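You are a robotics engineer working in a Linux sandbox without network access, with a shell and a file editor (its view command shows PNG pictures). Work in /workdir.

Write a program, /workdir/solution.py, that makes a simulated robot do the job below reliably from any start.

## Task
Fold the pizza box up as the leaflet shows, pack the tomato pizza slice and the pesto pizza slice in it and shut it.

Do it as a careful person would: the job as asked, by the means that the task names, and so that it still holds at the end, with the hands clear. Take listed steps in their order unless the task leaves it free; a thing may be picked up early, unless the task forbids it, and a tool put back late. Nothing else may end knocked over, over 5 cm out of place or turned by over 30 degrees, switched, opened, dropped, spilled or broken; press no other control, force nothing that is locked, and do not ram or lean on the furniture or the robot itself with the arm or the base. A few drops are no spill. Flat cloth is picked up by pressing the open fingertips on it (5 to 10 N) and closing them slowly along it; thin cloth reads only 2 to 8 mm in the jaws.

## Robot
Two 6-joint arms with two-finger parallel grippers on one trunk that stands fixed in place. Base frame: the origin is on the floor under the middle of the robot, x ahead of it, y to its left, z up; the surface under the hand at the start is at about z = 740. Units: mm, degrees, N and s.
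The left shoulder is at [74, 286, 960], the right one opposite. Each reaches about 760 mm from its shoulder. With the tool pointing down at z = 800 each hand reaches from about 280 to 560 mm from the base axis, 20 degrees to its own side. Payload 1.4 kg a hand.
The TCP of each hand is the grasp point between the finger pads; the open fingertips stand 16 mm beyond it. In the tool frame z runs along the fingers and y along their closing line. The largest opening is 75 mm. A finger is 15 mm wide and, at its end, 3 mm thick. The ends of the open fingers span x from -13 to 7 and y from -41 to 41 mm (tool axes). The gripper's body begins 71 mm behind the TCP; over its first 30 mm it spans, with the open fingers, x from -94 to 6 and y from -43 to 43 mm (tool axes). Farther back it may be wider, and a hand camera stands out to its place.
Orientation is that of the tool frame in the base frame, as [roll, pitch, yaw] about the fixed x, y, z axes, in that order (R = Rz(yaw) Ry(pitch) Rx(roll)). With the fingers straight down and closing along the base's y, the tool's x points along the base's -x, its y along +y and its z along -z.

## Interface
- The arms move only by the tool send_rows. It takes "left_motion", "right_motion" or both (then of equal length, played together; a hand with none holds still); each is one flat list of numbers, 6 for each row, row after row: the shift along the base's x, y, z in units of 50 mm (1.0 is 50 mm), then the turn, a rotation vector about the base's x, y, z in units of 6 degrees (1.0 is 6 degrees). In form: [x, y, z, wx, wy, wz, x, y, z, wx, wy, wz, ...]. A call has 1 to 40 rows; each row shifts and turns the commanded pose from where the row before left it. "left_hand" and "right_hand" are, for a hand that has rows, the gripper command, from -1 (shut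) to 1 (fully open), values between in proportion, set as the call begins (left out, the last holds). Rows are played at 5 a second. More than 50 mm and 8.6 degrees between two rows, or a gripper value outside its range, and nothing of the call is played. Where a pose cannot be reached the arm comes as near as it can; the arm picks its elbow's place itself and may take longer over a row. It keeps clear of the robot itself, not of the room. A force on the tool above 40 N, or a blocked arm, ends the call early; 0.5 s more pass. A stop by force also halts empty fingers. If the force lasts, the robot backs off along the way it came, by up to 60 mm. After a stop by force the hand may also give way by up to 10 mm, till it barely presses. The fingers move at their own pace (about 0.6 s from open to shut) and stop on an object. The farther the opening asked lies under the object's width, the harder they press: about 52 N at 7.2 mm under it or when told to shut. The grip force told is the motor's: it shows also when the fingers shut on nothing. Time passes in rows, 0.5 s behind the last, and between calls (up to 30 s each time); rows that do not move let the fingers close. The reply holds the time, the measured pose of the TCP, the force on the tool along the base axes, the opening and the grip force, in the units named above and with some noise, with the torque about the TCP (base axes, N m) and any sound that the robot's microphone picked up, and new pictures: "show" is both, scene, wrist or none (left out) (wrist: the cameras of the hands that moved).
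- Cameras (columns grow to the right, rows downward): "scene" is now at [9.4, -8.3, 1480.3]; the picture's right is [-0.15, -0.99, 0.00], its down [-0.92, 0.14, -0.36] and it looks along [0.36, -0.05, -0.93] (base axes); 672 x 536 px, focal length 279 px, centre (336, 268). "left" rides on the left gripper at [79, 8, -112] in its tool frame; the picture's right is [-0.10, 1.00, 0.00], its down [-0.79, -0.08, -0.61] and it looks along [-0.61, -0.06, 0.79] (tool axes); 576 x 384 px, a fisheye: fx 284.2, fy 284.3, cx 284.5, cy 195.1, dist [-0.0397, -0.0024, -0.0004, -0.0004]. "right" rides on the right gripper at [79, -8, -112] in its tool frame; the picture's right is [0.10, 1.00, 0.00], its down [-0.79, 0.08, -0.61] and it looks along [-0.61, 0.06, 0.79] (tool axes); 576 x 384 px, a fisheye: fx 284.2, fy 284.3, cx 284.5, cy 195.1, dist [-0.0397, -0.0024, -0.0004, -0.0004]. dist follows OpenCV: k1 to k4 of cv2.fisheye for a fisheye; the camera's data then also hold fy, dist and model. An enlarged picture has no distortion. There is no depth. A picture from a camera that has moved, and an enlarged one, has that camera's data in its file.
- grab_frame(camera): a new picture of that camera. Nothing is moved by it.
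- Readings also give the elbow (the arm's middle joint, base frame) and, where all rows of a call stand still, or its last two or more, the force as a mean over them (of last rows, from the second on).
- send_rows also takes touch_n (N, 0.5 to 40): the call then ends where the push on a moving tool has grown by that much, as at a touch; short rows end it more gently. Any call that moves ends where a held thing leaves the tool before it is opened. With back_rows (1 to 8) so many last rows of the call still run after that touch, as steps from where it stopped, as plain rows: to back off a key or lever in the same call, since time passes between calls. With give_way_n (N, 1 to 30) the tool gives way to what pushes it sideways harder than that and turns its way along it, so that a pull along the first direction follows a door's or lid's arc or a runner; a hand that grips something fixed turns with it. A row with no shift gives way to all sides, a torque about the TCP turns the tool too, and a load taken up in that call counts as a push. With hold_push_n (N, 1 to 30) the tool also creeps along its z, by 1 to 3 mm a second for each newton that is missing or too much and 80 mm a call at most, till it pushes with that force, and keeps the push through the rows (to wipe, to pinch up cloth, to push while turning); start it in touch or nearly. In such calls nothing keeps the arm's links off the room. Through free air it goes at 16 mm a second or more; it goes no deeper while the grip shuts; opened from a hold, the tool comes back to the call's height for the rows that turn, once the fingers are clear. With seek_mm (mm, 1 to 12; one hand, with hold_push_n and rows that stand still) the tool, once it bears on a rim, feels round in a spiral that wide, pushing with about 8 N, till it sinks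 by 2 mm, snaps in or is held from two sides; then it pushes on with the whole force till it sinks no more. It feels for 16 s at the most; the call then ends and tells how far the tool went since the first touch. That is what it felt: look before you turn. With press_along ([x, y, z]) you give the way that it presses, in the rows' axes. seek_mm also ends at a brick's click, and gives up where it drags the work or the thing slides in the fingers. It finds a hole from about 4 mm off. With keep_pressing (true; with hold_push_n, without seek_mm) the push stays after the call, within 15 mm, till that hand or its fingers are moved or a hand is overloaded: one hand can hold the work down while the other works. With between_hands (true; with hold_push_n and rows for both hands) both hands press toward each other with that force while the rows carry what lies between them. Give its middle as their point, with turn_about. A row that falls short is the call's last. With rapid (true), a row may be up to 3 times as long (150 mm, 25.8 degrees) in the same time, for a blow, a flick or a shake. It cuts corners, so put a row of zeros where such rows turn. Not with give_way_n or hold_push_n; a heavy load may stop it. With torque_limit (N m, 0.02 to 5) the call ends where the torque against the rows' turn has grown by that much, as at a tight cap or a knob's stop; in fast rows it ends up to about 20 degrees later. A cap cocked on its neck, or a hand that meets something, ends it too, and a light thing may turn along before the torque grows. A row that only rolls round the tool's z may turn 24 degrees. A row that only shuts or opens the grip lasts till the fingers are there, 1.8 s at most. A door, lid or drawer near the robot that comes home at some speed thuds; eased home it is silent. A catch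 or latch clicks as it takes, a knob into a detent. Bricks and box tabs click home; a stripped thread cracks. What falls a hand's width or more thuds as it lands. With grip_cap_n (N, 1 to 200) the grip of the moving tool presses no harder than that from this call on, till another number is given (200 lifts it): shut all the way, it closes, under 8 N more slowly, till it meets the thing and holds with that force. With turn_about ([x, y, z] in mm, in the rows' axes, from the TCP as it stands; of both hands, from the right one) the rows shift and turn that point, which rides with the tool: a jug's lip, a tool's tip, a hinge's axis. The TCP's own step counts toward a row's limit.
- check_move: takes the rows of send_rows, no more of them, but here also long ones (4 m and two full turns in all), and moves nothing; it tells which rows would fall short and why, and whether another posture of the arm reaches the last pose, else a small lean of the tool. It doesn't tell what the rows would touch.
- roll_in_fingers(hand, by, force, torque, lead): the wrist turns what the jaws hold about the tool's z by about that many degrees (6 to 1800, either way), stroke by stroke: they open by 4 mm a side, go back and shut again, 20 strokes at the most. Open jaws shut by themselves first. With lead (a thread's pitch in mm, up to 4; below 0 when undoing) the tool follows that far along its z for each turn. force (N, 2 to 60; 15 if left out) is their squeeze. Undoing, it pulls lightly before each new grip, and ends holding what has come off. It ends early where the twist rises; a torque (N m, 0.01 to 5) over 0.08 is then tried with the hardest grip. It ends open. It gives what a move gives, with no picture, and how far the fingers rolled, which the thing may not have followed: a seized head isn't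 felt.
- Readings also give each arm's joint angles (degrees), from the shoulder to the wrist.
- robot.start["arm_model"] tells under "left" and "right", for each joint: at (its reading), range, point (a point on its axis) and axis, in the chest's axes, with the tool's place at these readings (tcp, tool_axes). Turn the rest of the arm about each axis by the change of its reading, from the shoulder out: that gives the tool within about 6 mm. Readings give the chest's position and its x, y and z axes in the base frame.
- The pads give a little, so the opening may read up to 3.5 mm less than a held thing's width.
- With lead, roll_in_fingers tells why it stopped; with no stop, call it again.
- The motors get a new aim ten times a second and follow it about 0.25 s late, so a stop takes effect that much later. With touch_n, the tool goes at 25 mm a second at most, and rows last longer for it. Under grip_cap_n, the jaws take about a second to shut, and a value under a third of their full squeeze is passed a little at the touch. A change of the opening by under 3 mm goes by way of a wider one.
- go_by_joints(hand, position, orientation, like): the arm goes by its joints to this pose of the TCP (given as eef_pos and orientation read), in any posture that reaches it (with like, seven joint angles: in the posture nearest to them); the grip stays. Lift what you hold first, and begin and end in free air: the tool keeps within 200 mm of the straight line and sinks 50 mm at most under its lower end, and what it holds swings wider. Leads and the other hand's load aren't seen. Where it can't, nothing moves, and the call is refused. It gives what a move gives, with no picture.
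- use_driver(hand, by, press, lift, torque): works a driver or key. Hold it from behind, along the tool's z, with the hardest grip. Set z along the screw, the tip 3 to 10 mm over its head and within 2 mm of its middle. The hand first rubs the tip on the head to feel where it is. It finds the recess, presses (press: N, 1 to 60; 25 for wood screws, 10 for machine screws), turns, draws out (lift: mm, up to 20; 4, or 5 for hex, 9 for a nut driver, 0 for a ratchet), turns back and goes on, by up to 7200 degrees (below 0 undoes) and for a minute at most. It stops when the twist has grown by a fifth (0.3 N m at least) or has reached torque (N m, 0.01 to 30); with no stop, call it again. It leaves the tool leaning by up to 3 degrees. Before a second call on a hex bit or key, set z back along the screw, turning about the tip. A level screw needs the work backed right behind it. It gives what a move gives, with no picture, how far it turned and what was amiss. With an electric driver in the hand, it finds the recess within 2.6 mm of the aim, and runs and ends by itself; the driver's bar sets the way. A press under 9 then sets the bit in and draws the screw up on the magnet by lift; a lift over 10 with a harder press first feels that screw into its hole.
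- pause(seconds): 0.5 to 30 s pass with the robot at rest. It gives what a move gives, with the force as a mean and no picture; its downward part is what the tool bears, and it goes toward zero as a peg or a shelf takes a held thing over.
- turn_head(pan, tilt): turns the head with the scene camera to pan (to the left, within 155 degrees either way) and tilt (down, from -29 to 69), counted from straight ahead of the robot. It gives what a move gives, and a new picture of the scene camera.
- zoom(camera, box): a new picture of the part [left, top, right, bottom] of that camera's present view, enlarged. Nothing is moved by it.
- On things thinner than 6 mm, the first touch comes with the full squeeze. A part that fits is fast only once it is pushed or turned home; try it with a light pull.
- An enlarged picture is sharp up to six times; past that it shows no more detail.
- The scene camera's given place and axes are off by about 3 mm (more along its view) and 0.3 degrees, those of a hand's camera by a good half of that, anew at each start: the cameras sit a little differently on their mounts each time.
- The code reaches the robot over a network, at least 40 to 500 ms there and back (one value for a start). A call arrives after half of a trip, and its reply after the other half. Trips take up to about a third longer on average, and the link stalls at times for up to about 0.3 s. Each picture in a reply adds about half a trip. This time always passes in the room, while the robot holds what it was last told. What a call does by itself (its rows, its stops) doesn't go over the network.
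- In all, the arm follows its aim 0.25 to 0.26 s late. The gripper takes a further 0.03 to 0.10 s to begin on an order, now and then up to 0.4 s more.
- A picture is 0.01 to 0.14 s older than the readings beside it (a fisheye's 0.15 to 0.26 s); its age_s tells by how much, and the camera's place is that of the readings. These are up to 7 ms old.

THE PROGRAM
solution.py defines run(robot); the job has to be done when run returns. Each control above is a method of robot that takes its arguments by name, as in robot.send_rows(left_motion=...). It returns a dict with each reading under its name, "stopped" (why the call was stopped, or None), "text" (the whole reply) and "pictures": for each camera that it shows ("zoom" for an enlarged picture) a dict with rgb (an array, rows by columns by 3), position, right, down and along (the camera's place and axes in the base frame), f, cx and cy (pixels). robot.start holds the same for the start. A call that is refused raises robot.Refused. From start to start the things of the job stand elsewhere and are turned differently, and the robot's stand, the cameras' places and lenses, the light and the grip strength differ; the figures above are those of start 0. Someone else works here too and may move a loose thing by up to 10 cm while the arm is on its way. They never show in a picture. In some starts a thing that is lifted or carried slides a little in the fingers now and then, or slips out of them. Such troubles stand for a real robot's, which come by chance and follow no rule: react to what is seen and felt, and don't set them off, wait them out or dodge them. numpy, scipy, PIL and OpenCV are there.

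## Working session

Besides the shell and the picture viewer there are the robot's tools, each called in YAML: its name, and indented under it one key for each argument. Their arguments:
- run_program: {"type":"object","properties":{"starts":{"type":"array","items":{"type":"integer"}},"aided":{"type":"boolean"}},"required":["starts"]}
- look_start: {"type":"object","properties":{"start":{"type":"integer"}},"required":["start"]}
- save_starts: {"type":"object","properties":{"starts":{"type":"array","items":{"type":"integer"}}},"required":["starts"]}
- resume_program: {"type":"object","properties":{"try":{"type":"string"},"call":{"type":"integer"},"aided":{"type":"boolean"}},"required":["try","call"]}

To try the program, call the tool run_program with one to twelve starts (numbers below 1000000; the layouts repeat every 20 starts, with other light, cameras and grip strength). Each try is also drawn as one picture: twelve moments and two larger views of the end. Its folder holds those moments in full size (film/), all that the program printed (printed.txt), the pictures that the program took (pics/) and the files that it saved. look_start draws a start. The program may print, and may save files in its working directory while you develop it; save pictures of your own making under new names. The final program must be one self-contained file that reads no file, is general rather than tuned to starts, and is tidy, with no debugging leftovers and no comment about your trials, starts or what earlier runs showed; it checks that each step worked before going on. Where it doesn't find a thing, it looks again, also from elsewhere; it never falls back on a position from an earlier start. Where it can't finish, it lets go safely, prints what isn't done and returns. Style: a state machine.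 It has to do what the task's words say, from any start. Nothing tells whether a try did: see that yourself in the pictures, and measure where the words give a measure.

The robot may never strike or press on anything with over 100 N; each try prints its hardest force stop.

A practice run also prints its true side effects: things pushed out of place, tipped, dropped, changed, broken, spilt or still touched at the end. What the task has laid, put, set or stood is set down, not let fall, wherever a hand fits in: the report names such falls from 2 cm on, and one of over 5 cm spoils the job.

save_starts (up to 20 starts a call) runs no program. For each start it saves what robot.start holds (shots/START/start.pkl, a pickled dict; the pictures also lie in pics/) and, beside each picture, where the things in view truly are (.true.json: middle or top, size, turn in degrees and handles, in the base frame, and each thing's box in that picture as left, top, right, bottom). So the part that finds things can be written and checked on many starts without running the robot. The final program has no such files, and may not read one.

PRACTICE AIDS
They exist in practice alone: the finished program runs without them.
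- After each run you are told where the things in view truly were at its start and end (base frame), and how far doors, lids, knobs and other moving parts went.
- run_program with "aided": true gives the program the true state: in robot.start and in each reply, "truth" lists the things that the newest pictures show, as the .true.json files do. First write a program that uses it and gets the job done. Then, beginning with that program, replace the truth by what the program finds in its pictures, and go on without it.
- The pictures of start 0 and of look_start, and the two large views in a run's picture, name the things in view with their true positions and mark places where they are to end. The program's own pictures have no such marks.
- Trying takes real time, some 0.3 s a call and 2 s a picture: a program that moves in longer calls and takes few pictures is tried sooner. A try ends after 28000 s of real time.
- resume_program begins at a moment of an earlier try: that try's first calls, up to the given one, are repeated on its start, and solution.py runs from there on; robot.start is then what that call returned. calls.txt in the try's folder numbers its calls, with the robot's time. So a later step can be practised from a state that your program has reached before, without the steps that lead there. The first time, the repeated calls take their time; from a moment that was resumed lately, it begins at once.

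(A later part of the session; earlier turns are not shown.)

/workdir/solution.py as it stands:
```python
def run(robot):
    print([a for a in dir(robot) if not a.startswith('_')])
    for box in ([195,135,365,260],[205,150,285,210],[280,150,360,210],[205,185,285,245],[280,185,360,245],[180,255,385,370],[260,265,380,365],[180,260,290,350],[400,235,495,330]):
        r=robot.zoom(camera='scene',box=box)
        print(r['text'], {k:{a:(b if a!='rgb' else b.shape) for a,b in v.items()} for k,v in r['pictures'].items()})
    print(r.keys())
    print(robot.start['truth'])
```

```bash
cd /workdir; cat > mont.py <<'EOF'
import sys
from PIL import Image, ImageDraw
def mont(files,out,cols=2,scale=1.0,label=True):
    ims=[Image.open(f).convert('RGB') for f in files]
    w=max(i.width for i in ims);h=max(i.height for i in ims)
    w=int(w*scale);h=int(h*scale)
    rows=(len(ims)+cols-1)//cols
    W=Image.new('RGB',(w*cols,h*rows))
    for j,im in enumerate(ims):
        im=im.resize((int(im.width*scale),int(im.height*scale)),Image.LANCZOS)
        if label:
            d=ImageDraw.Draw(im); d.rectangle([0,0,150,12],fill=(0,0,0)); d.text((2,0),files[j].split('/')[-1],fill=(255,255,0))
        W.paste(im,((j%cols)*w,(j//cols)*h))
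    W.save(out)
if __name__=='__main__':
    mont(sys.argv[4:],sys.argv[1],int(sys.argv[2]),float(sys.argv[3]))
EOF
P=runs/002_start6/pics; python3 mont.py /tmp/a.png 2 1.3 $P/002_zoom.png $P/003_zoom.png $P/004_zoom.png $P/005_zoom.png;  python3 mont.py /tmp/b.png 2 1.3 $P/006_zoom.png $P/007_zoom.png $P/008_zoom.png $P/009_zoom.png
```

```text
(no output)
```

View /tmp/a.png

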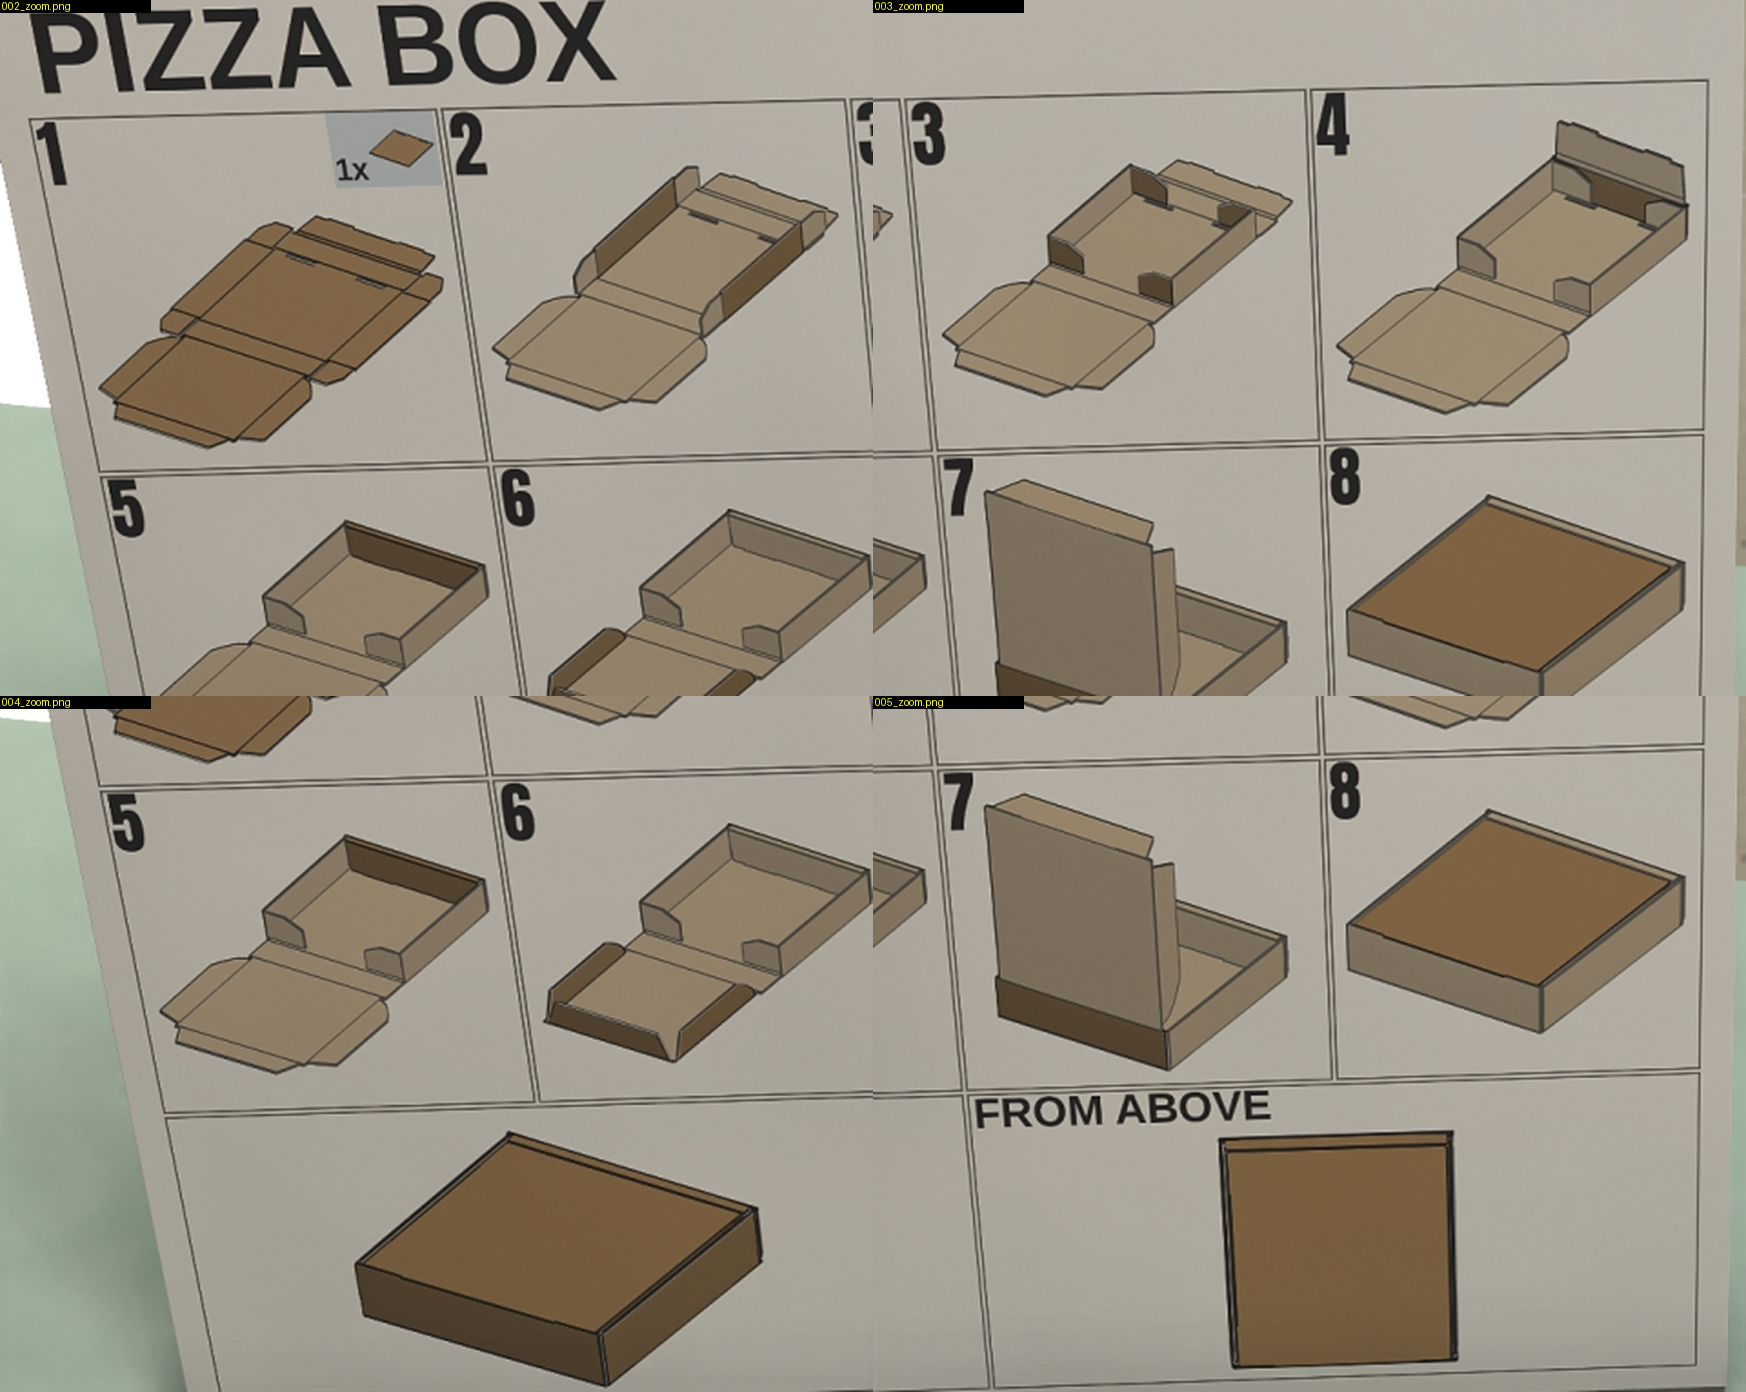

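View /tmp/b.png

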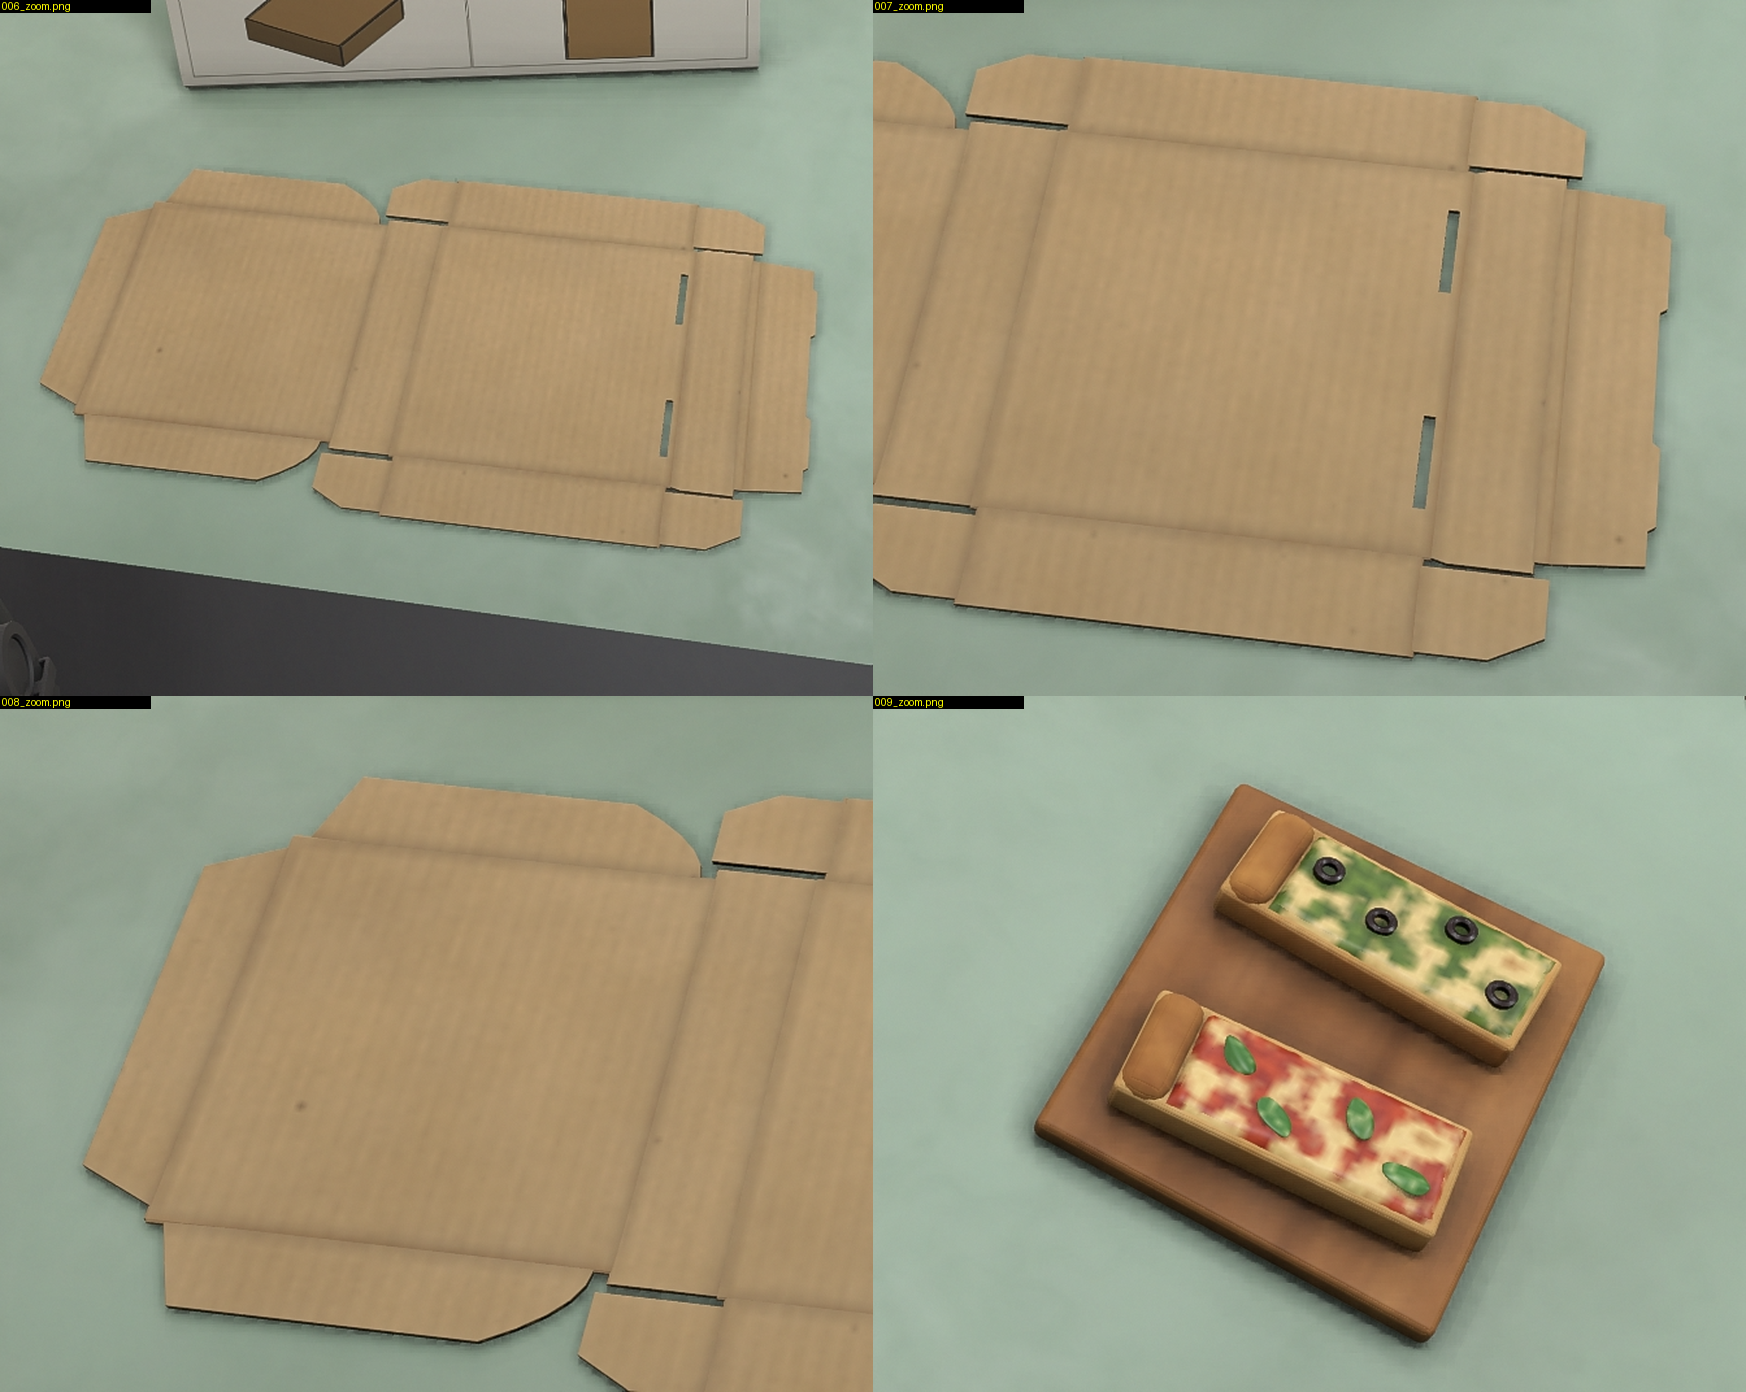

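```bash
cd /workdir; cat > geo.py <<'EOF'
import json,pickle,numpy as np,collections
acc=collections.defaultdict(list)
for i in range(20):
    d={}
    for c in ('scene','left','right'):
        for x in json.load(open(f'shots/{i}/pics/000_{c}.true.json'))['things']: d[x['name']]=x
    b=d['pizza box']; c=np.array(b['centre'][:2])
    # refine yaw from far pivots
    v=np.array(d['pizza box back wall']['centre'][:2])-np.array(d['pizza box inner wall']['centre'][:2]) if 'pizza box back wall' in d and 'pizza box inner wall' in d else None
    a=np.arctan2(v[1],v[0])-np.pi/2 if v is not None else np.radians(b['yaw'])
    R=np.array([[np.cos(a),np.sin(a)],[-np.sin(a),np.cos(a)]])
    for n,x in d.items():
        if n.startswith('pizza box') and 'pivot' in x:
            acc[n].append(np.r_[R@(np.array(x['centre'][:2])-c),R@(np.array(x['pivot'][:2])-c),R@(np.array(x.get('handles',[x['centre']])[0][:2])-c)])
    print(i,np.round(np.degrees(a),1),[(n,d[n]['centre'][:2],d[n]['yaw']) for n in ('pizza box','leaflet','serving board') if n in d], [n for n in d if 'pizza' not in n and n not in('leaflet','serving board')])
for n,v in acc.items(): print(n,len(v),np.round(np.mean(v,0),1))
EOF
python3 geo.py
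cat > rect.py <<'EOF'
import json,numpy as np,cv2
def load(p):
    c=json.load(open(p+'.json')); c={k:(np.array(v) if isinstance(v,list) else v) for k,v in c.items()}
    c['rgb']=cv2.imread(p+'.png')[:,:,::-1].copy(); return c
def proj(c,P):
    d=P-c['position']; x=d@c['right']; y=d@c['down']; z=d@c['along']
    if c.get('model')=='fisheye':
        r=np.hypot(x,y)+1e-9; th=np.arctan2(r,z); k=c['dist']
        td=th*(1+k[0]*th**2+k[1]*th**4+k[2]*th**6+k[3]*th**8)
        return np.stack([c['f']*td*x/r+c['cx'],c['fy']*td*y/r+c['cy']],-1)
    return np.stack([c['f']*x/z+c['cx'],c['f']*y/z+c['cy']],-1)
def rectify(c,o,yaw,xr,yr,s,z):
    xs=np.arange(xr[0],xr[1],1/s); ys=np.arange(yr[0],yr[1],1/s)
    Y,X=np.meshgrid(ys[::-1],xs[::-1])
    a=np.radians(yaw)
    P=np.stack([o[0]+X*np.cos(a)-Y*np.sin(a),o[1]+X*np.sin(a)+Y*np.cos(a),np.full_like(X,z)],-1)
    uv=proj(c,P).astype(np.float32)
    return cv2.remap(c['rgb'],uv[...,0],uv[...,1],cv2.INTER_LINEAR)
if __name__=='__main__':
    s=3.5
    a=rectify(load('runs/002_start6/pics/007_zoom'),(356,120),0.8,(-135,135),(-180,330),s,743)
    b=rectify(load('runs/002_start6/pics/008_zoom'),(356,120),0.8,(-135,135),(-180,330),s,743)
    k=int((330-100)*s); a[:,:k]=b[:,:k]
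    a=a[:,:,::-1].copy()
    for y in range(-180,330,20):
        u=int((330-y)*s); cv2.line(a,(u,0),(u,12),(0,0,0)); cv2.putText(a,str(y),(u-12,26),0,0.4,(0,0,0))
    for x in range(-120,130,20):
        v=int((135-x)*s); cv2.line(a,(0,v),(12,v),(0,0,0)); cv2.putText(a,str(x),(14,v+4),0,0.4,(0,0,0))
    cv2.imwrite('/tmp/a.png',a)
EOF
python3 rect.py
```

```text
0 27.5 [('pizza box', [281.0, 36.0], 28.0), ('serving board', [357.0, -255.0], 174.0)] []
1 13.7 [('pizza box', [470.0, 170.0], 14.0)] []
2 20.5 [('pizza box', [384.0, 166.0], 21.0), ('serving board', [280.0, -142.0], 114.0)] []
3 32.3 [('pizza box', [326.0, 73.0], 32.0)] []
4 1.8 [('pizza box', [445.0, 216.0], 2.0), ('serving board', [358.0, -133.0], -157.0)] ['slim beaker', 'beaker ring']
5 33.4 [('pizza box', [324.0, 276.0], 33.0), ('serving board', [377.0, -133.0], -60.0)] []
6 1.0 [('pizza box', [356.0, 120.0], 1.0), ('leaflet', [656.0, 231.0], -80.0), ('serving board', [502.0, -267.0], -116.0)] ['slim beaker', 'beaker ring', 'spacer tube']
7 -22.7 [('pizza box', [251.0, 49.0], -23.0), ('serving board', [297.0, -283.0], 14.0)] []
8 48.8 [('pizza box', [290.0, 194.0], 49.0)] ['slim beaker', 'beaker ring']
9 9.9 [('pizza box', [283.0, 131.0], 10.0), ('serving board', [320.0, -173.0], -144.0)] []
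10 -15.8 [('pizza box', [303.0, 47.0], -16.0), ('serving board', [310.0, -261.0], 90.0)] []
11 20.3 [('pizza box', [311.0, 158.0], 20.0)] []
12 -29.8 [('pizza box', [413.0, 233.0], -30.0)] ['slim beaker', 'beaker ring']
13 13.9 [('pizza box', [392.0, 174.0], 14.0)] []
14 -16.0 [('pizza box', [363.0, 202.0], -16.0)] ['slim beaker', 'beaker ring']
15 -6.6 [('pizza box', [342.0, 265.0], -7.0)] []
16 -8.1 [('pizza box', [410.0, 166.0], -8.0)] ['slim beaker', 'beaker ring']
17 -3.4 [('pizza box', [401.0, 150.0], -3.0)] ['slim beaker']
18 -13.0 [('pizza box', [452.0, 62.0], -13.0), ('serving board', [451.0, -223.0], 89.0)] []
19 -22.4 [('pizza box', [341.0, 104.0], -22.0)] []
pizza box left side 18 [-100.3    0.   -81.6   -0.  -100.3    0. ]
pizza box back wall 19 [-1.000e-01  1.053e+02 -0.000e+00  8.660e+01 -1.000e-01  1.053e+02]
pizza box right side 19 [100.   -0.1  81.4   0.  100.   -0.1]
pizza box front wall 19 [-1.000e-01 -1.053e+02 -0.000e+00 -8.660e+01 -1.000e-01 -1.053e+02]
pizza box left back ear 20 [ -99.9  104.4 -100.8   83.2  -92.2  119.7]
pizza box wall top 19 [  -0.2 -127.3   -0.2 -123.7   -0.2 -127.3]
pizza box right back ear 16 [ 99.9 104.4 100.6  83.   95.7 119.5]
pizza box left front ear 17 [-100.  -106.  -101.   -83.1  -92.3 -122.9]
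pizza box right front ear 16 [  99.8 -105.9  100.6  -83.4   95.6 -122.8]
pizza box inner wall 19 [  -0.  -148.8   -0.  -130.5   -0.2 -158.8]
pizza box lid 15 [ 0.000e+00  2.052e+02 -1.000e-01  1.237e+02  0.000e+00  2.052e+02]
pizza box left lid wing 12 [-91.  207.9 -76.9 205.4 -97.9 215.5]
pizza box right lid wing 4 [ 91.2 208.   77.2 205.2  98.2 215.2]
pizza box lid flap 3 [ 0.000e+00  3.013e+02  3.000e-01  2.869e+02 -3.000e-01  3.079e+02]
```

View /tmp/a.png

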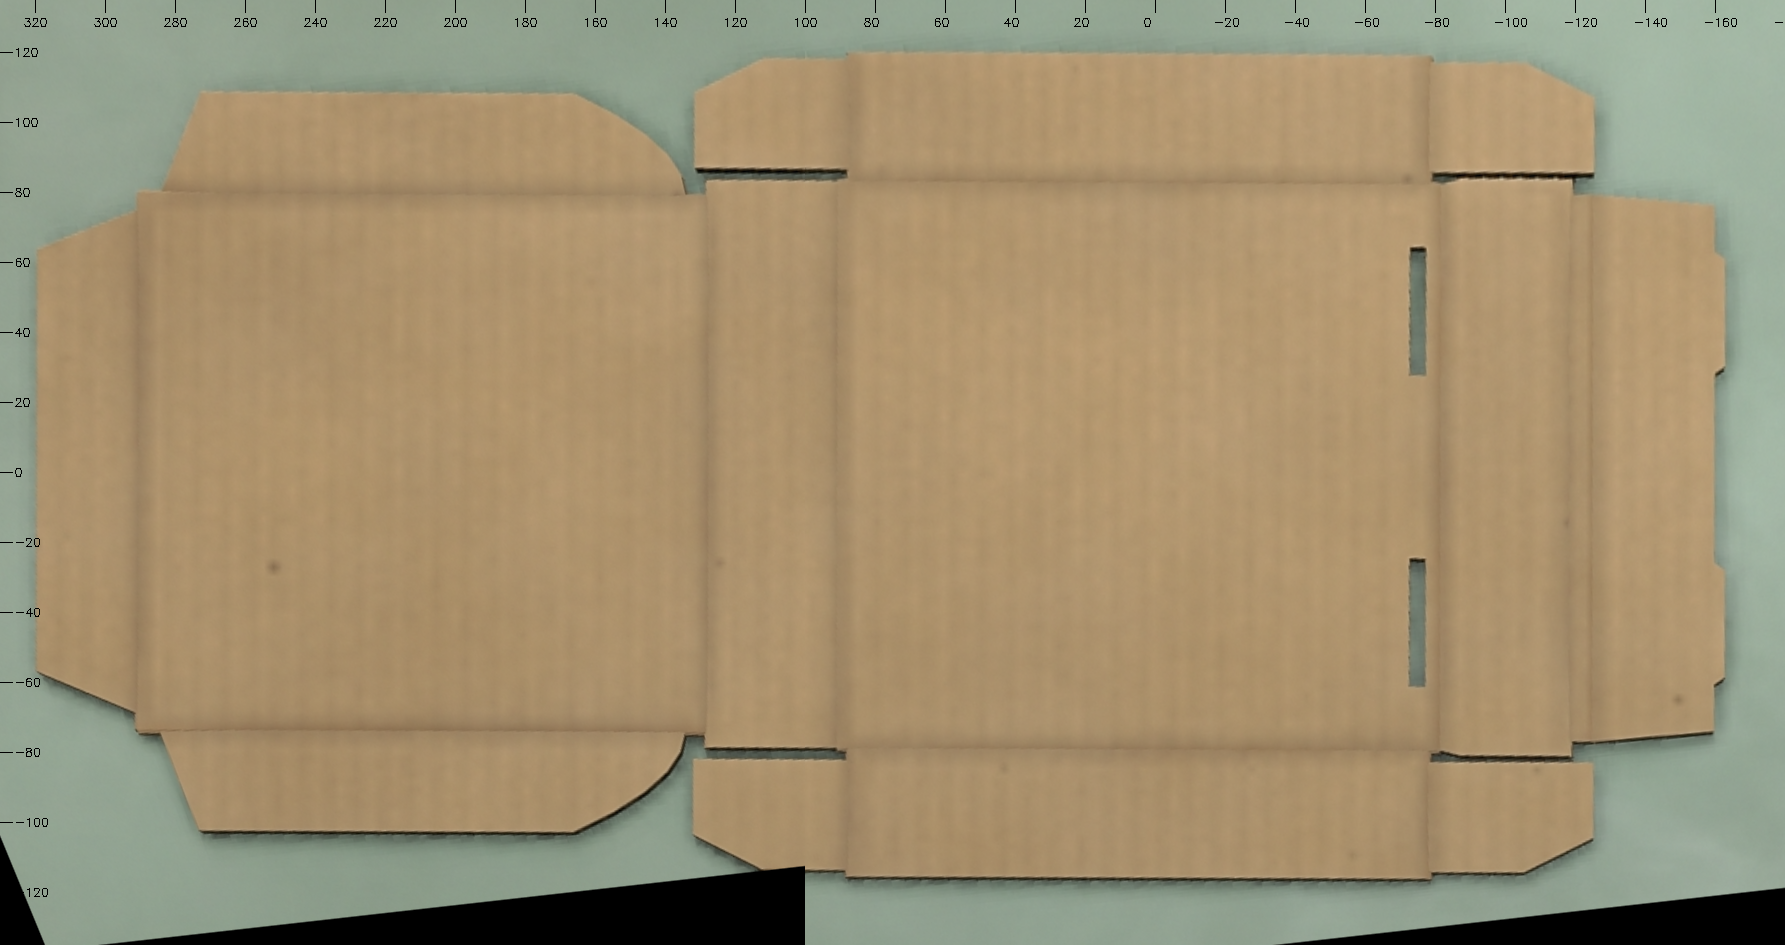

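```bash
mkdir -p /workdir/dev; cd /workdir; cat > dev/lib0.py <<'EOF'
import numpy as np, cv2, time, pickle
from scipy.spatial.transform import Rotation as Rot
np.set_printoptions(precision=1,suppress=True,linewidth=200)
def rotv(v): return Rot.from_rotvec(np.radians(v)).as_matrix()
def logr(R): return np.degrees(Rot.from_matrix(R).as_rotvec())
def rpy(a): return Rot.from_euler('xyz',a,degrees=True).as_matrix()
def unit(v): v=np.asarray(v,float); return v/np.linalg.norm(v)
DOWN=np.diag([-1.,1,-1])
def proj(c,P):
    d=np.asarray(P,float)-c['position']; x=d@c['right']; y=d@c['down']; z=d@c['along']
    if c.get('model')=='fisheye':
        r=np.hypot(x,y)+1e-9; th=np.arctan2(r,z); k=c['dist']
        td=th*(1+k[0]*th**2+k[1]*th**4+k[2]*th**6+k[3]*th**8)
        return np.stack([c['f']*td*x/r+c['cx'],c['fy']*td*y/r+c['cy']],-1)
    return np.stack([c['f']*x/z+c['cx'],c['f']*y/z+c['cy']],-1)
class Kin:
    def __init__(s,m,chest=(0,0,960)):
        i=[0,1,3,4,5,6]
        s.q0=np.array(m['at'])[i]; s.ax=np.array([unit(m['axis'][k]) for k in i]); s.pt=np.array(m['point'])[i]+chest
        s.lim=np.array(m['range'])[i]; s.p0=np.array(m['tcp'])+chest
        U,_,V=np.linalg.svd(np.array(m['tool_axes']).T); s.R0=U@V
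        s.K=[np.array([[0,-a[2],a[1]],[a[2],0,-a[0]],[-a[1],a[0],0]]) for a in s.ax]; s.K2=[k@k for k in s.K]
    def fk(s,q,full=False):
        R=np.eye(3); t=np.zeros(3); A=[];P=[]
        d=np.radians(q-s.q0)
        for k in range(6):
            A.append(R@s.ax[k]); P.append(R@s.pt[k]+t)
            E=np.eye(3)+np.sin(d[k])*s.K[k]+(1-np.cos(d[k]))*s.K2[k]
            t=t+R@(s.pt[k]-E@s.pt[k]); R=R@E
        p=R@s.p0+t; R=R@s.R0
        if full: return p,R,np.array(A),np.array(P)
        return p,R
    def jac(s,q):
        p,R,A,P=s.fk(q,True); return p,R,np.vstack([np.cross(A,p-P).T,A.T*200])
    def ik(s,p,R,q,n=40,margin=0):
        q=np.array(q,float)
        for _ in range(n):
            a,B,J=s.jac(q); e=np.r_[p-a,np.radians(logr(R@B.T))*200]
            if np.abs(e).max()<0.05: break
            dq=np.degrees(np.linalg.solve(J.T@J+25*np.eye(6),J.T@e)); m=np.abs(dq).max()
            q=np.clip(q+dq*min(1,20/m),s.lim[:,0]+margin,s.lim[:,1]-margin)
        return q,np.linalg.norm(e)
class Bot:
    def __init__(s,robot):
        s.r=robot; s.last=dict(robot.start); s.cmd={h:s.pose(h) for h in('left','right')}
    def pose(s,h): return np.array(s.last[h+'_eef_pos']),rpy(s.last[h+'_orientation'])
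    def q(s,h): return np.array(s.last[h+'_joint angles'])[[0,1,3,4,5,6]]
    def F(s,h): return np.array(s.last[h+'_wrist_force'])
    def take(s,r): s.last.update(r); return r
    def rows(s,h,way,step=30,ang=6):
        p,R=s.cmd[h]; out=[]
        for p1,R1 in way:
            p1=np.asarray(p1,float); w=logr(R1@R.T); n=max(1,int(np.ceil(max(np.linalg.norm(p1-p)/step,np.linalg.norm(w)/ang))))
            out+=[np.r_[(p1-p)/n/50,w/n/6]]*n; p,R=p1,R1
        s.cmd[h]=(p,R); return out
    def go(s,step=30,ang=6,still=0,**k):
        rows={h:s.rows(h,k.pop(h),step,ang) for h in('left','right') if h in k}
        n=max(len(v) for v in rows.values())+still
        for h in rows: rows[h]+=[np.zeros(6)]*(n-len(rows[h]))
        for i in range(0,n,40):
            r=s.take(s.r.send_rows(**{h+'_motion':[float(x) for x in np.ravel(v[i:i+40])] for h,v in rows.items()},**k))
            if r['stopped']: print('STOP',r['stopped']); break
        return r
    def show(s,h,tag=''):
        p,R=s.pose(h); c,C=s.cmd[h]
        print(tag,h,'t',s.last['time_s'],'p',p,'err',p-c,logr(R@C.T),'F',s.F(h),'w',s.last[h+'_grip_width'])
    def zoom(s,P,half):
        c=s.scene; u=proj(c,P); hh=half*536/672
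        return s.r.zoom(camera='scene',box=[float(x) for x in (max(0,u[0]-half),max(0,u[1]-hh),min(672,u[0]+half),min(536,u[1]+hh))])['pictures']['zoom']
EOF
cat > dev/e1.py <<'EOF'
def run(robot):
    b=Bot(robot); b.scene=robot.start['pictures']['scene']
    h='left'
    r=b.go(left=[([330,150,900],DOWN)]); b.show(h); print(r['text'])
    for i in range(2): b.go(left=[b.cmd[h]]); b.show(h,'still')
    for d in ([2,0,0],[2,0,0],[2,0,0],[2,0,0],[-2,0,0],[-2,0,0],[-2,0,0],[-2,0,0],[0,2,0],[0,2,0],[0,2,0],[0,-2,0],[0,-2,0],[0,-2,0],[0,0,2],[0,0,2],[0,0,2],[0,0,-2],[0,0,-2],[0,0,-2],[0,0,-40],[0,0,40]):
        b.go(left=[(b.cmd[h][0]+d,DOWN)]); b.show(h,str(d))
    b.take(robot.pause(seconds=3)); b.show(h,'pause')
    for R,p,g in ((rotv([0,-60,0])@DOWN,[480,100,1000],1),(rotv([0,-60,0])@DOWN,[480,100,1000],-1),(rotv([0,-60,0])@DOWN@rotv([0,0,90]),[480,100,1000],-1),(rotv([0,-60,0])@DOWN@rotv([0,0,90]),[480,100,1000],1)):
        b.go(left=[(p,R)],left_hand=g,still=3,show='wrist'); b.show(h); print(b.q(h))
        b.zoom(np.array(p)-R[:,2]*40,60)
EOF
cat dev/lib0.py dev/e1.py > solution.py
```

```text
(no output)
```

run_program:
  starts: [6]

```text
start 6: the program ran to its end; ended at 43 s after 34 calls; force stops 0; side effects: none; picture: runs/003_start6/film.png
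truly, at the start (base frame, mm): pizza box middle [356.0, 120.0, 741.0], turned 1.0 degrees; tomato pizza slice middle [458.0, -245.0, 763.0], turned -113.0 degrees; pizza box inside top [356.0, 122.0, 743.0], turned 1.0 degrees; pesto pizza slice middle [547.0, -290.0, 763.0], turned -120.0 degrees; pizza box lid flap middle [352.0, 421.0, 741.0], turned to 0.0 degrees (shut 90.0, open 0.0); pizza box lid middle [353.0, 326.0, 741.0], turned to 0.0 degrees (shut 90.0, open 0.0); pizza box right lid wing middle [444.0, 330.0, 741.0], turned to 0.0 degrees (shut 90.0, open 0.0); pizza box left lid wing middle [262.0, 327.0, 741.0], turned to 0.0 degrees (shut 90.0, open 0.0); slim beaker middle [400.0, -790.0, 796.0], turned -90.0 degrees; pizza box back wall middle [354.0, 226.0, 741.0], turned to -0.0 degrees (shut 90.0, open 0.0); pizza box right back ear middle [454.0, 226.0, 741.0], turned to 0.0 degrees (shut 90.0, open 0.0); beaker ring middle [256.0, -839.0, 748.0], turned -82.0 degrees; pizza box left back ear middle [255.0, 223.0, 741.0], turned to 0.0 degrees (shut 90.0, open 0.0); spacer tube middle [430.0, -900.0, 790.0], turned -90.0 degrees; leaflet middle [656.0, 231.0, 873.0], turned -80.0 degrees; serving board middle [502.0, -267.0, 746.0], turned -116.0 degrees
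truly, at the end (base frame, mm): pizza box middle [356.0, 120.0, 741.0], turned 1.0 degrees; tomato pizza slice middle [458.0, -245.0, 763.0], turned -113.0 degrees; pizza box inside top [356.0, 122.0, 743.0], turned 1.0 degrees; pesto pizza slice middle [547.0, -290.0, 763.0], turned -120.0 degrees; pizza box right side middle [456.0, 122.0, 741.0], turned to 0.0 degrees (shut 90.0, open 0.0); pizza box right front ear middle [457.0, 16.0, 741.0], turned to 0.0 degrees (shut 90.0, open 0.0); leaflet middle [656.0, 231.0, 873.0], turned -80.0 degrees; pizza box right back ear middle [454.0, 226.0, 741.0], turned to 0.0 degrees (shut 90.0, open 0.0); slim beaker middle [400.0, -790.0, 796.0], turned -90.0 degrees; pizza box front wall middle [358.0, 15.0, 741.0], turned to -0.0 degrees (shut 90.0, open 0.0); pizza box wall top middle [358.0, -7.0, 741.0], turned to 0.0 degrees (shut 90.0, open 0.0); pizza box back wall middle [354.0, 226.0, 741.0], turned to -0.0 degrees (shut 90.0, open 0.0); pizza box inner wall middle [358.0, -28.0, 741.0], turned to 0.0 degrees (shut 90.0, open 0.0); beaker ring middle [256.0, -839.0, 748.0], turned -82.0 degrees; pizza box left side middle [256.0, 119.0, 741.0], turned to 0.0 degrees (shut 90.0, open 0.0); pizza box right lid wing middle [444.0, 330.0, 741.0], turned to 0.0 degrees (shut 90.0, open 0.0)
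truly, parts that move: pizza box lid flap turns from 90 (shut) to 0 (open) degrees: 0 at the start, 0 to 0 on the way, 0 at the end; pizza box lid turns from 90 (shut) to 0 (open) degrees: 0 at the start, 0 to 0 on the way, 0 at the end; pizza box right lid wing turns from 90 (shut) to 0 (open) degrees: 0 at the start, 0 to 0 on the way, 0 at the end; pizza box left lid wing turns from 90 (shut) to 0 (open) degrees: 0 at the start, 0 to 0 on the way, 0 at the end; pizza box back wall turns from 90 (shut) to 0 (open) degrees: -0 at the start, -0 to -0 on the way, -0 at the end; pizza box right back ear turns from 90 (shut) to 0 (open) degrees: 0 at the start, 0 to 0 on the way, 0 at the end; pizza box left back ear turns from 90 (shut) to 0 (open) degrees: 0 at the start, 0 to 0 on the way, 0 at the end; pizza box left side turns from 90 (shut) to 0 (open) degrees: 0 at the start, 0 to 0 on the way, 0 at the end
 0.9 -0.3  0. ] w 74.9
[-2, 0, 0] left t 10.4 p [334.2 150.  899.3] err [ 0.2  0.  -0.7] [ 0.1  0.4 -0.1] F [-0.5  0.1  0.7] w 74.9
[-2, 0, 0] left t 11.4 p [332.2 150.5 899.3] err [ 0.2  0.5 -0.7] [ 0.2  0.4 -0.1] F [ 0.6 -0.3  0.6] w 74.9
[-2, 0, 0] left t 12.3 p [330.5 150.5 899.4] err [ 0.5  0.5 -0.6] [ 0.2  0.4 -0.2] F [-0.2 -1.7 -0.1] w 74.9
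[0, 2, 0] left t 13.2 p [330.  152.  899.2] err [ 0.   0.  -0.8] [ 0.2  0.5 -0.1] F [ 0.3 -0.9  0.1] w 74.9
[0, 2, 0] left t 14.2 p [329.8 153.2 899.2] err [-0.2 -0.8 -0.8] [ 0.2  0.5 -0.1] F [-0.2 -0.6  0. ] w 74.9
[0, 2, 0] left t 15.1 p [330.1 155.4 899.6] err [ 0.1 -0.6 -0.4] [ 0.2  0.5 -0. ] F [ 0.7 -0.5  0.5] w 74.9
[0, -2, 0] left t 16.0 p [329.2 154.7 899.1] err [-0.8  0.7 -0.9] [ 0.2  0.5 -0.1] F [ 0.8 -1.1 -0.2] w 74.9
[0, -2, 0] left t 16.9 p [329.  154.  899.4] err [-1.   2.  -0.6] [ 0.2  0.5 -0.1] F [0.  0.1 0. ] w 74.9
[0, -2, 0] left t 17.9 p [329.  151.9 899.9] err [-1.   1.9 -0.1] [ 0.1  0.4 -0.1] F [-0.7  0.5  0. ] w 74.9
[0, 0, 2] left t 18.8 p [329.8 151.4 901. ] err [-0.2  1.4 -1. ] [ 0.1  0.2 -0.2] F [-0.7  0.2 -1.2] w 74.9
[0, 0, 2] left t 19.7 p [329.6 151.5 902.2] err [-0.4  1.5 -1.8] [ 0.1  0.3 -0.2] F [ 0.4  0.2 -0.6] w 74.9
[0, 0, 2] left t 20.6 p [329.5 151.4 903.6] err [-0.5  1.4 -2.4] [ 0.2  0.4 -0.2] F [-0.3 -0.1 -0.4] w 74.9
[0, 0, -2] left t 21.6 p [329.9 151.3 903.4] err [-0.1  1.3 -0.6] [ 0.1  0.3 -0.2] F [0.  0.4 0.4] w 74.9
[0, 0, -2] left t 22.5 p [330.3 151.2 902.6] err [0.3 1.2 0.6] [ 0.   0.2 -0.2] F [-0.5  0.7  0.5] w 74.9
[0, 0, -2] left t 23.4 p [331.2 150.7 902.2] err [1.2 0.7 2.2] [ 0.  -0.  -0.2] F [ 0.3  0.3 -0.1] w 74.9
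[0, 0, -40] left t 24.5 p [331.  150.5 863. ] err [1.  0.5 3. ] [-0.1 -0.1 -0.1] F [-0.2  0.9  0.2] w 74.9
[0, 0, 40] left t 25.6 p [329.4 150.  897.9] err [-0.6  0.  -2.1] [ 0.1  0.3 -0.1] F [-0.3  0.3 -0.8] w 74.9
pause left t 29.4 p [329.5 150.5 898.2] err [-0.5  0.5 -1.8] [ 0.1  0.3 -0.1] F [-0.1  0.   0.3] w 74.9
 left t 32.7 p [ 480.9  100.7 1000.6] err [0.9 0.7 0.6] [-0.2  0.1  0.2] F [ 0.1  0.7 -0.7] w 74.9
[ 33.6   7.2 109.7   7.9 118.6  18.7]
 left t 35.0 p [ 480.6  100.9 1000.3] err [0.6 0.9 0.3] [-0.3  0.3  0.2] F [-0.6  0.3 -0.7] w 0.0
[ 33.6   7.2 109.7   8.1 118.6  18.8]
 left t 39.8 p [ 480.5  101.1 1002.3] err [0.5 1.1 2.3] [-0.3 -0.2  0.1] F [0.4 0.1 0.1] w 0.0
[ 41.3  11.5 112.8   3.  124.9 -66. ]
 left t 42.2 p [ 480.   100.7 1002. ] err [0.  0.7 2. ] [-0.1 -0.2  0.2] F [0.3 0.  0.2] w 74.8
[ 41.5  11.6 112.8   3.  125.1 -66.1]
```

```bash
cd /workdir; head -c 1900 runs/003_start6/printed.txt; ls runs/003_start6/pics | grep png; P=runs/003_start6/pics; python3 mont.py /tmp/a.png 2 1.3 $P/*zoom.png;  python3 mont.py /tmp/b.png 2 1.3 $(ls $P/*left.png | tail -4 | head -2)
```

```text
 left t 3.1 p [328.7 151.3 902. ] err [-1.3  1.3  2. ] [ 0.1  0.2 -0.2] F [ 0.  -0.2  1. ] w 74.9
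time_s: 3.1
left_eef_pos: [328.7, 151.3, 902.0]
left_orientation: [179.9, -0.2, 179.8]
left_wrist_force: [0.0, -0.2, 1.0]
left_moment: [0.06, 0.04, -0.03]
left_grip_width: 74.9
left_grasp_force: 0.1
left_joint angles: [25.4, 18.7, 0.0, 100.7, 60.9, 90.0, 25.3]
left_elbow: [152.3, 256.4, 1208.5]
right_eef_pos: [286.9, -569.4, 953.1]
right_orientation: [-179.2, -0.1, 179.9]
right_wrist_force: [0.3, 0.2, 0.5]
right_moment: [0.04, -0.02, -0.01]
right_grip_width: 74.6
right_grasp_force: 0.2
right_joint angles: [-44.6, 24.1, 0.0, 81.5, 73.9, 90.6, -44.5]
right_elbow: [149.0, -390.0, 1201.6]
left joints allow a turn about the tool's z of: [150.0, -90.0]
chest position: [0.3, 0.1, 960.1]
chest axes: [[1.0, 0.0, 0.0], [0.0, 1.0, 0.0], [0.0, 0.0, 1.0]]
head pan, tilt: [7.2, 56.8]
still left t 4.0 p [328.6 151.3 902. ] err [-1.4  1.3  2. ] [ 0.1  0.3 -0.2] F [-1.3 -0.2 -0.2] w 74.9
still left t 4.9 p [328.6 151.2 902. ] err [-1.4  1.2  2. ] [ 0.1  0.3 -0.2] F [ 0.  -0.6  0.1] w 74.9
[2, 0, 0] left t 5.8 p [330.1 150.9 901.6] err [-1.9  0.9  1.6] [ 0.1  0.3 -0.1] F [-1.4  0.  -1. ] w 74.9
[2, 0, 0] left t 6.8 p [331.9 150.4 901.2] err [-2.1  0.4  1.2] [ 0.1  0.3 -0.1] F [-2.8  1.8 -0.2] w 74.9
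[2, 0, 0] left t 7.7 p [335.2 150.3 901.2] err [-0.8  0.3  1.2] [-0.   0.1  0.1] F [-2.8  0.7 -0.5] w 74.9
[2, 0, 0] left t 8.6 p [336.7 149.6 900.5] err [-1.3 -0.4  0.5] [ 0.   0.1 -0. ] F [-0.4  0.5 -0.7] w 74.9
[-2, 0, 0] left t 9.5 p [336.5 149.3 900.6] err [ 0.5 -0.7  0.6] [ 0. -0. -0.] F [ 0.9 -0.3  0. ] w 74.9
[-2, 0, 0] left t 10.4 p [334.2 150.  899.3] err [ 0.2  0.  -0.7] [ 0.1  0.4 -0.1] F [-0.5  0.1  0.7] w 74.9
[-2, 0, 0] left t 11.4 p [332.2 150.5 899.3] err [ 0.2  0.5 -0.7] [ 0.2  0.4 -0.1] F [ 0.6 -0.3  0.6] w 74.9
[-2, 0, 0] left t 12.3 p [330.5 150.5 899.4] err [ 0.5  0.5 -0.6000_left.png
000_right.png
000_scene.png
032_left.png
033_zoom.png
034_left.png
036_zoom.png
037_left.png
038_zoom.png
040_left.png
041_zoom.png
```

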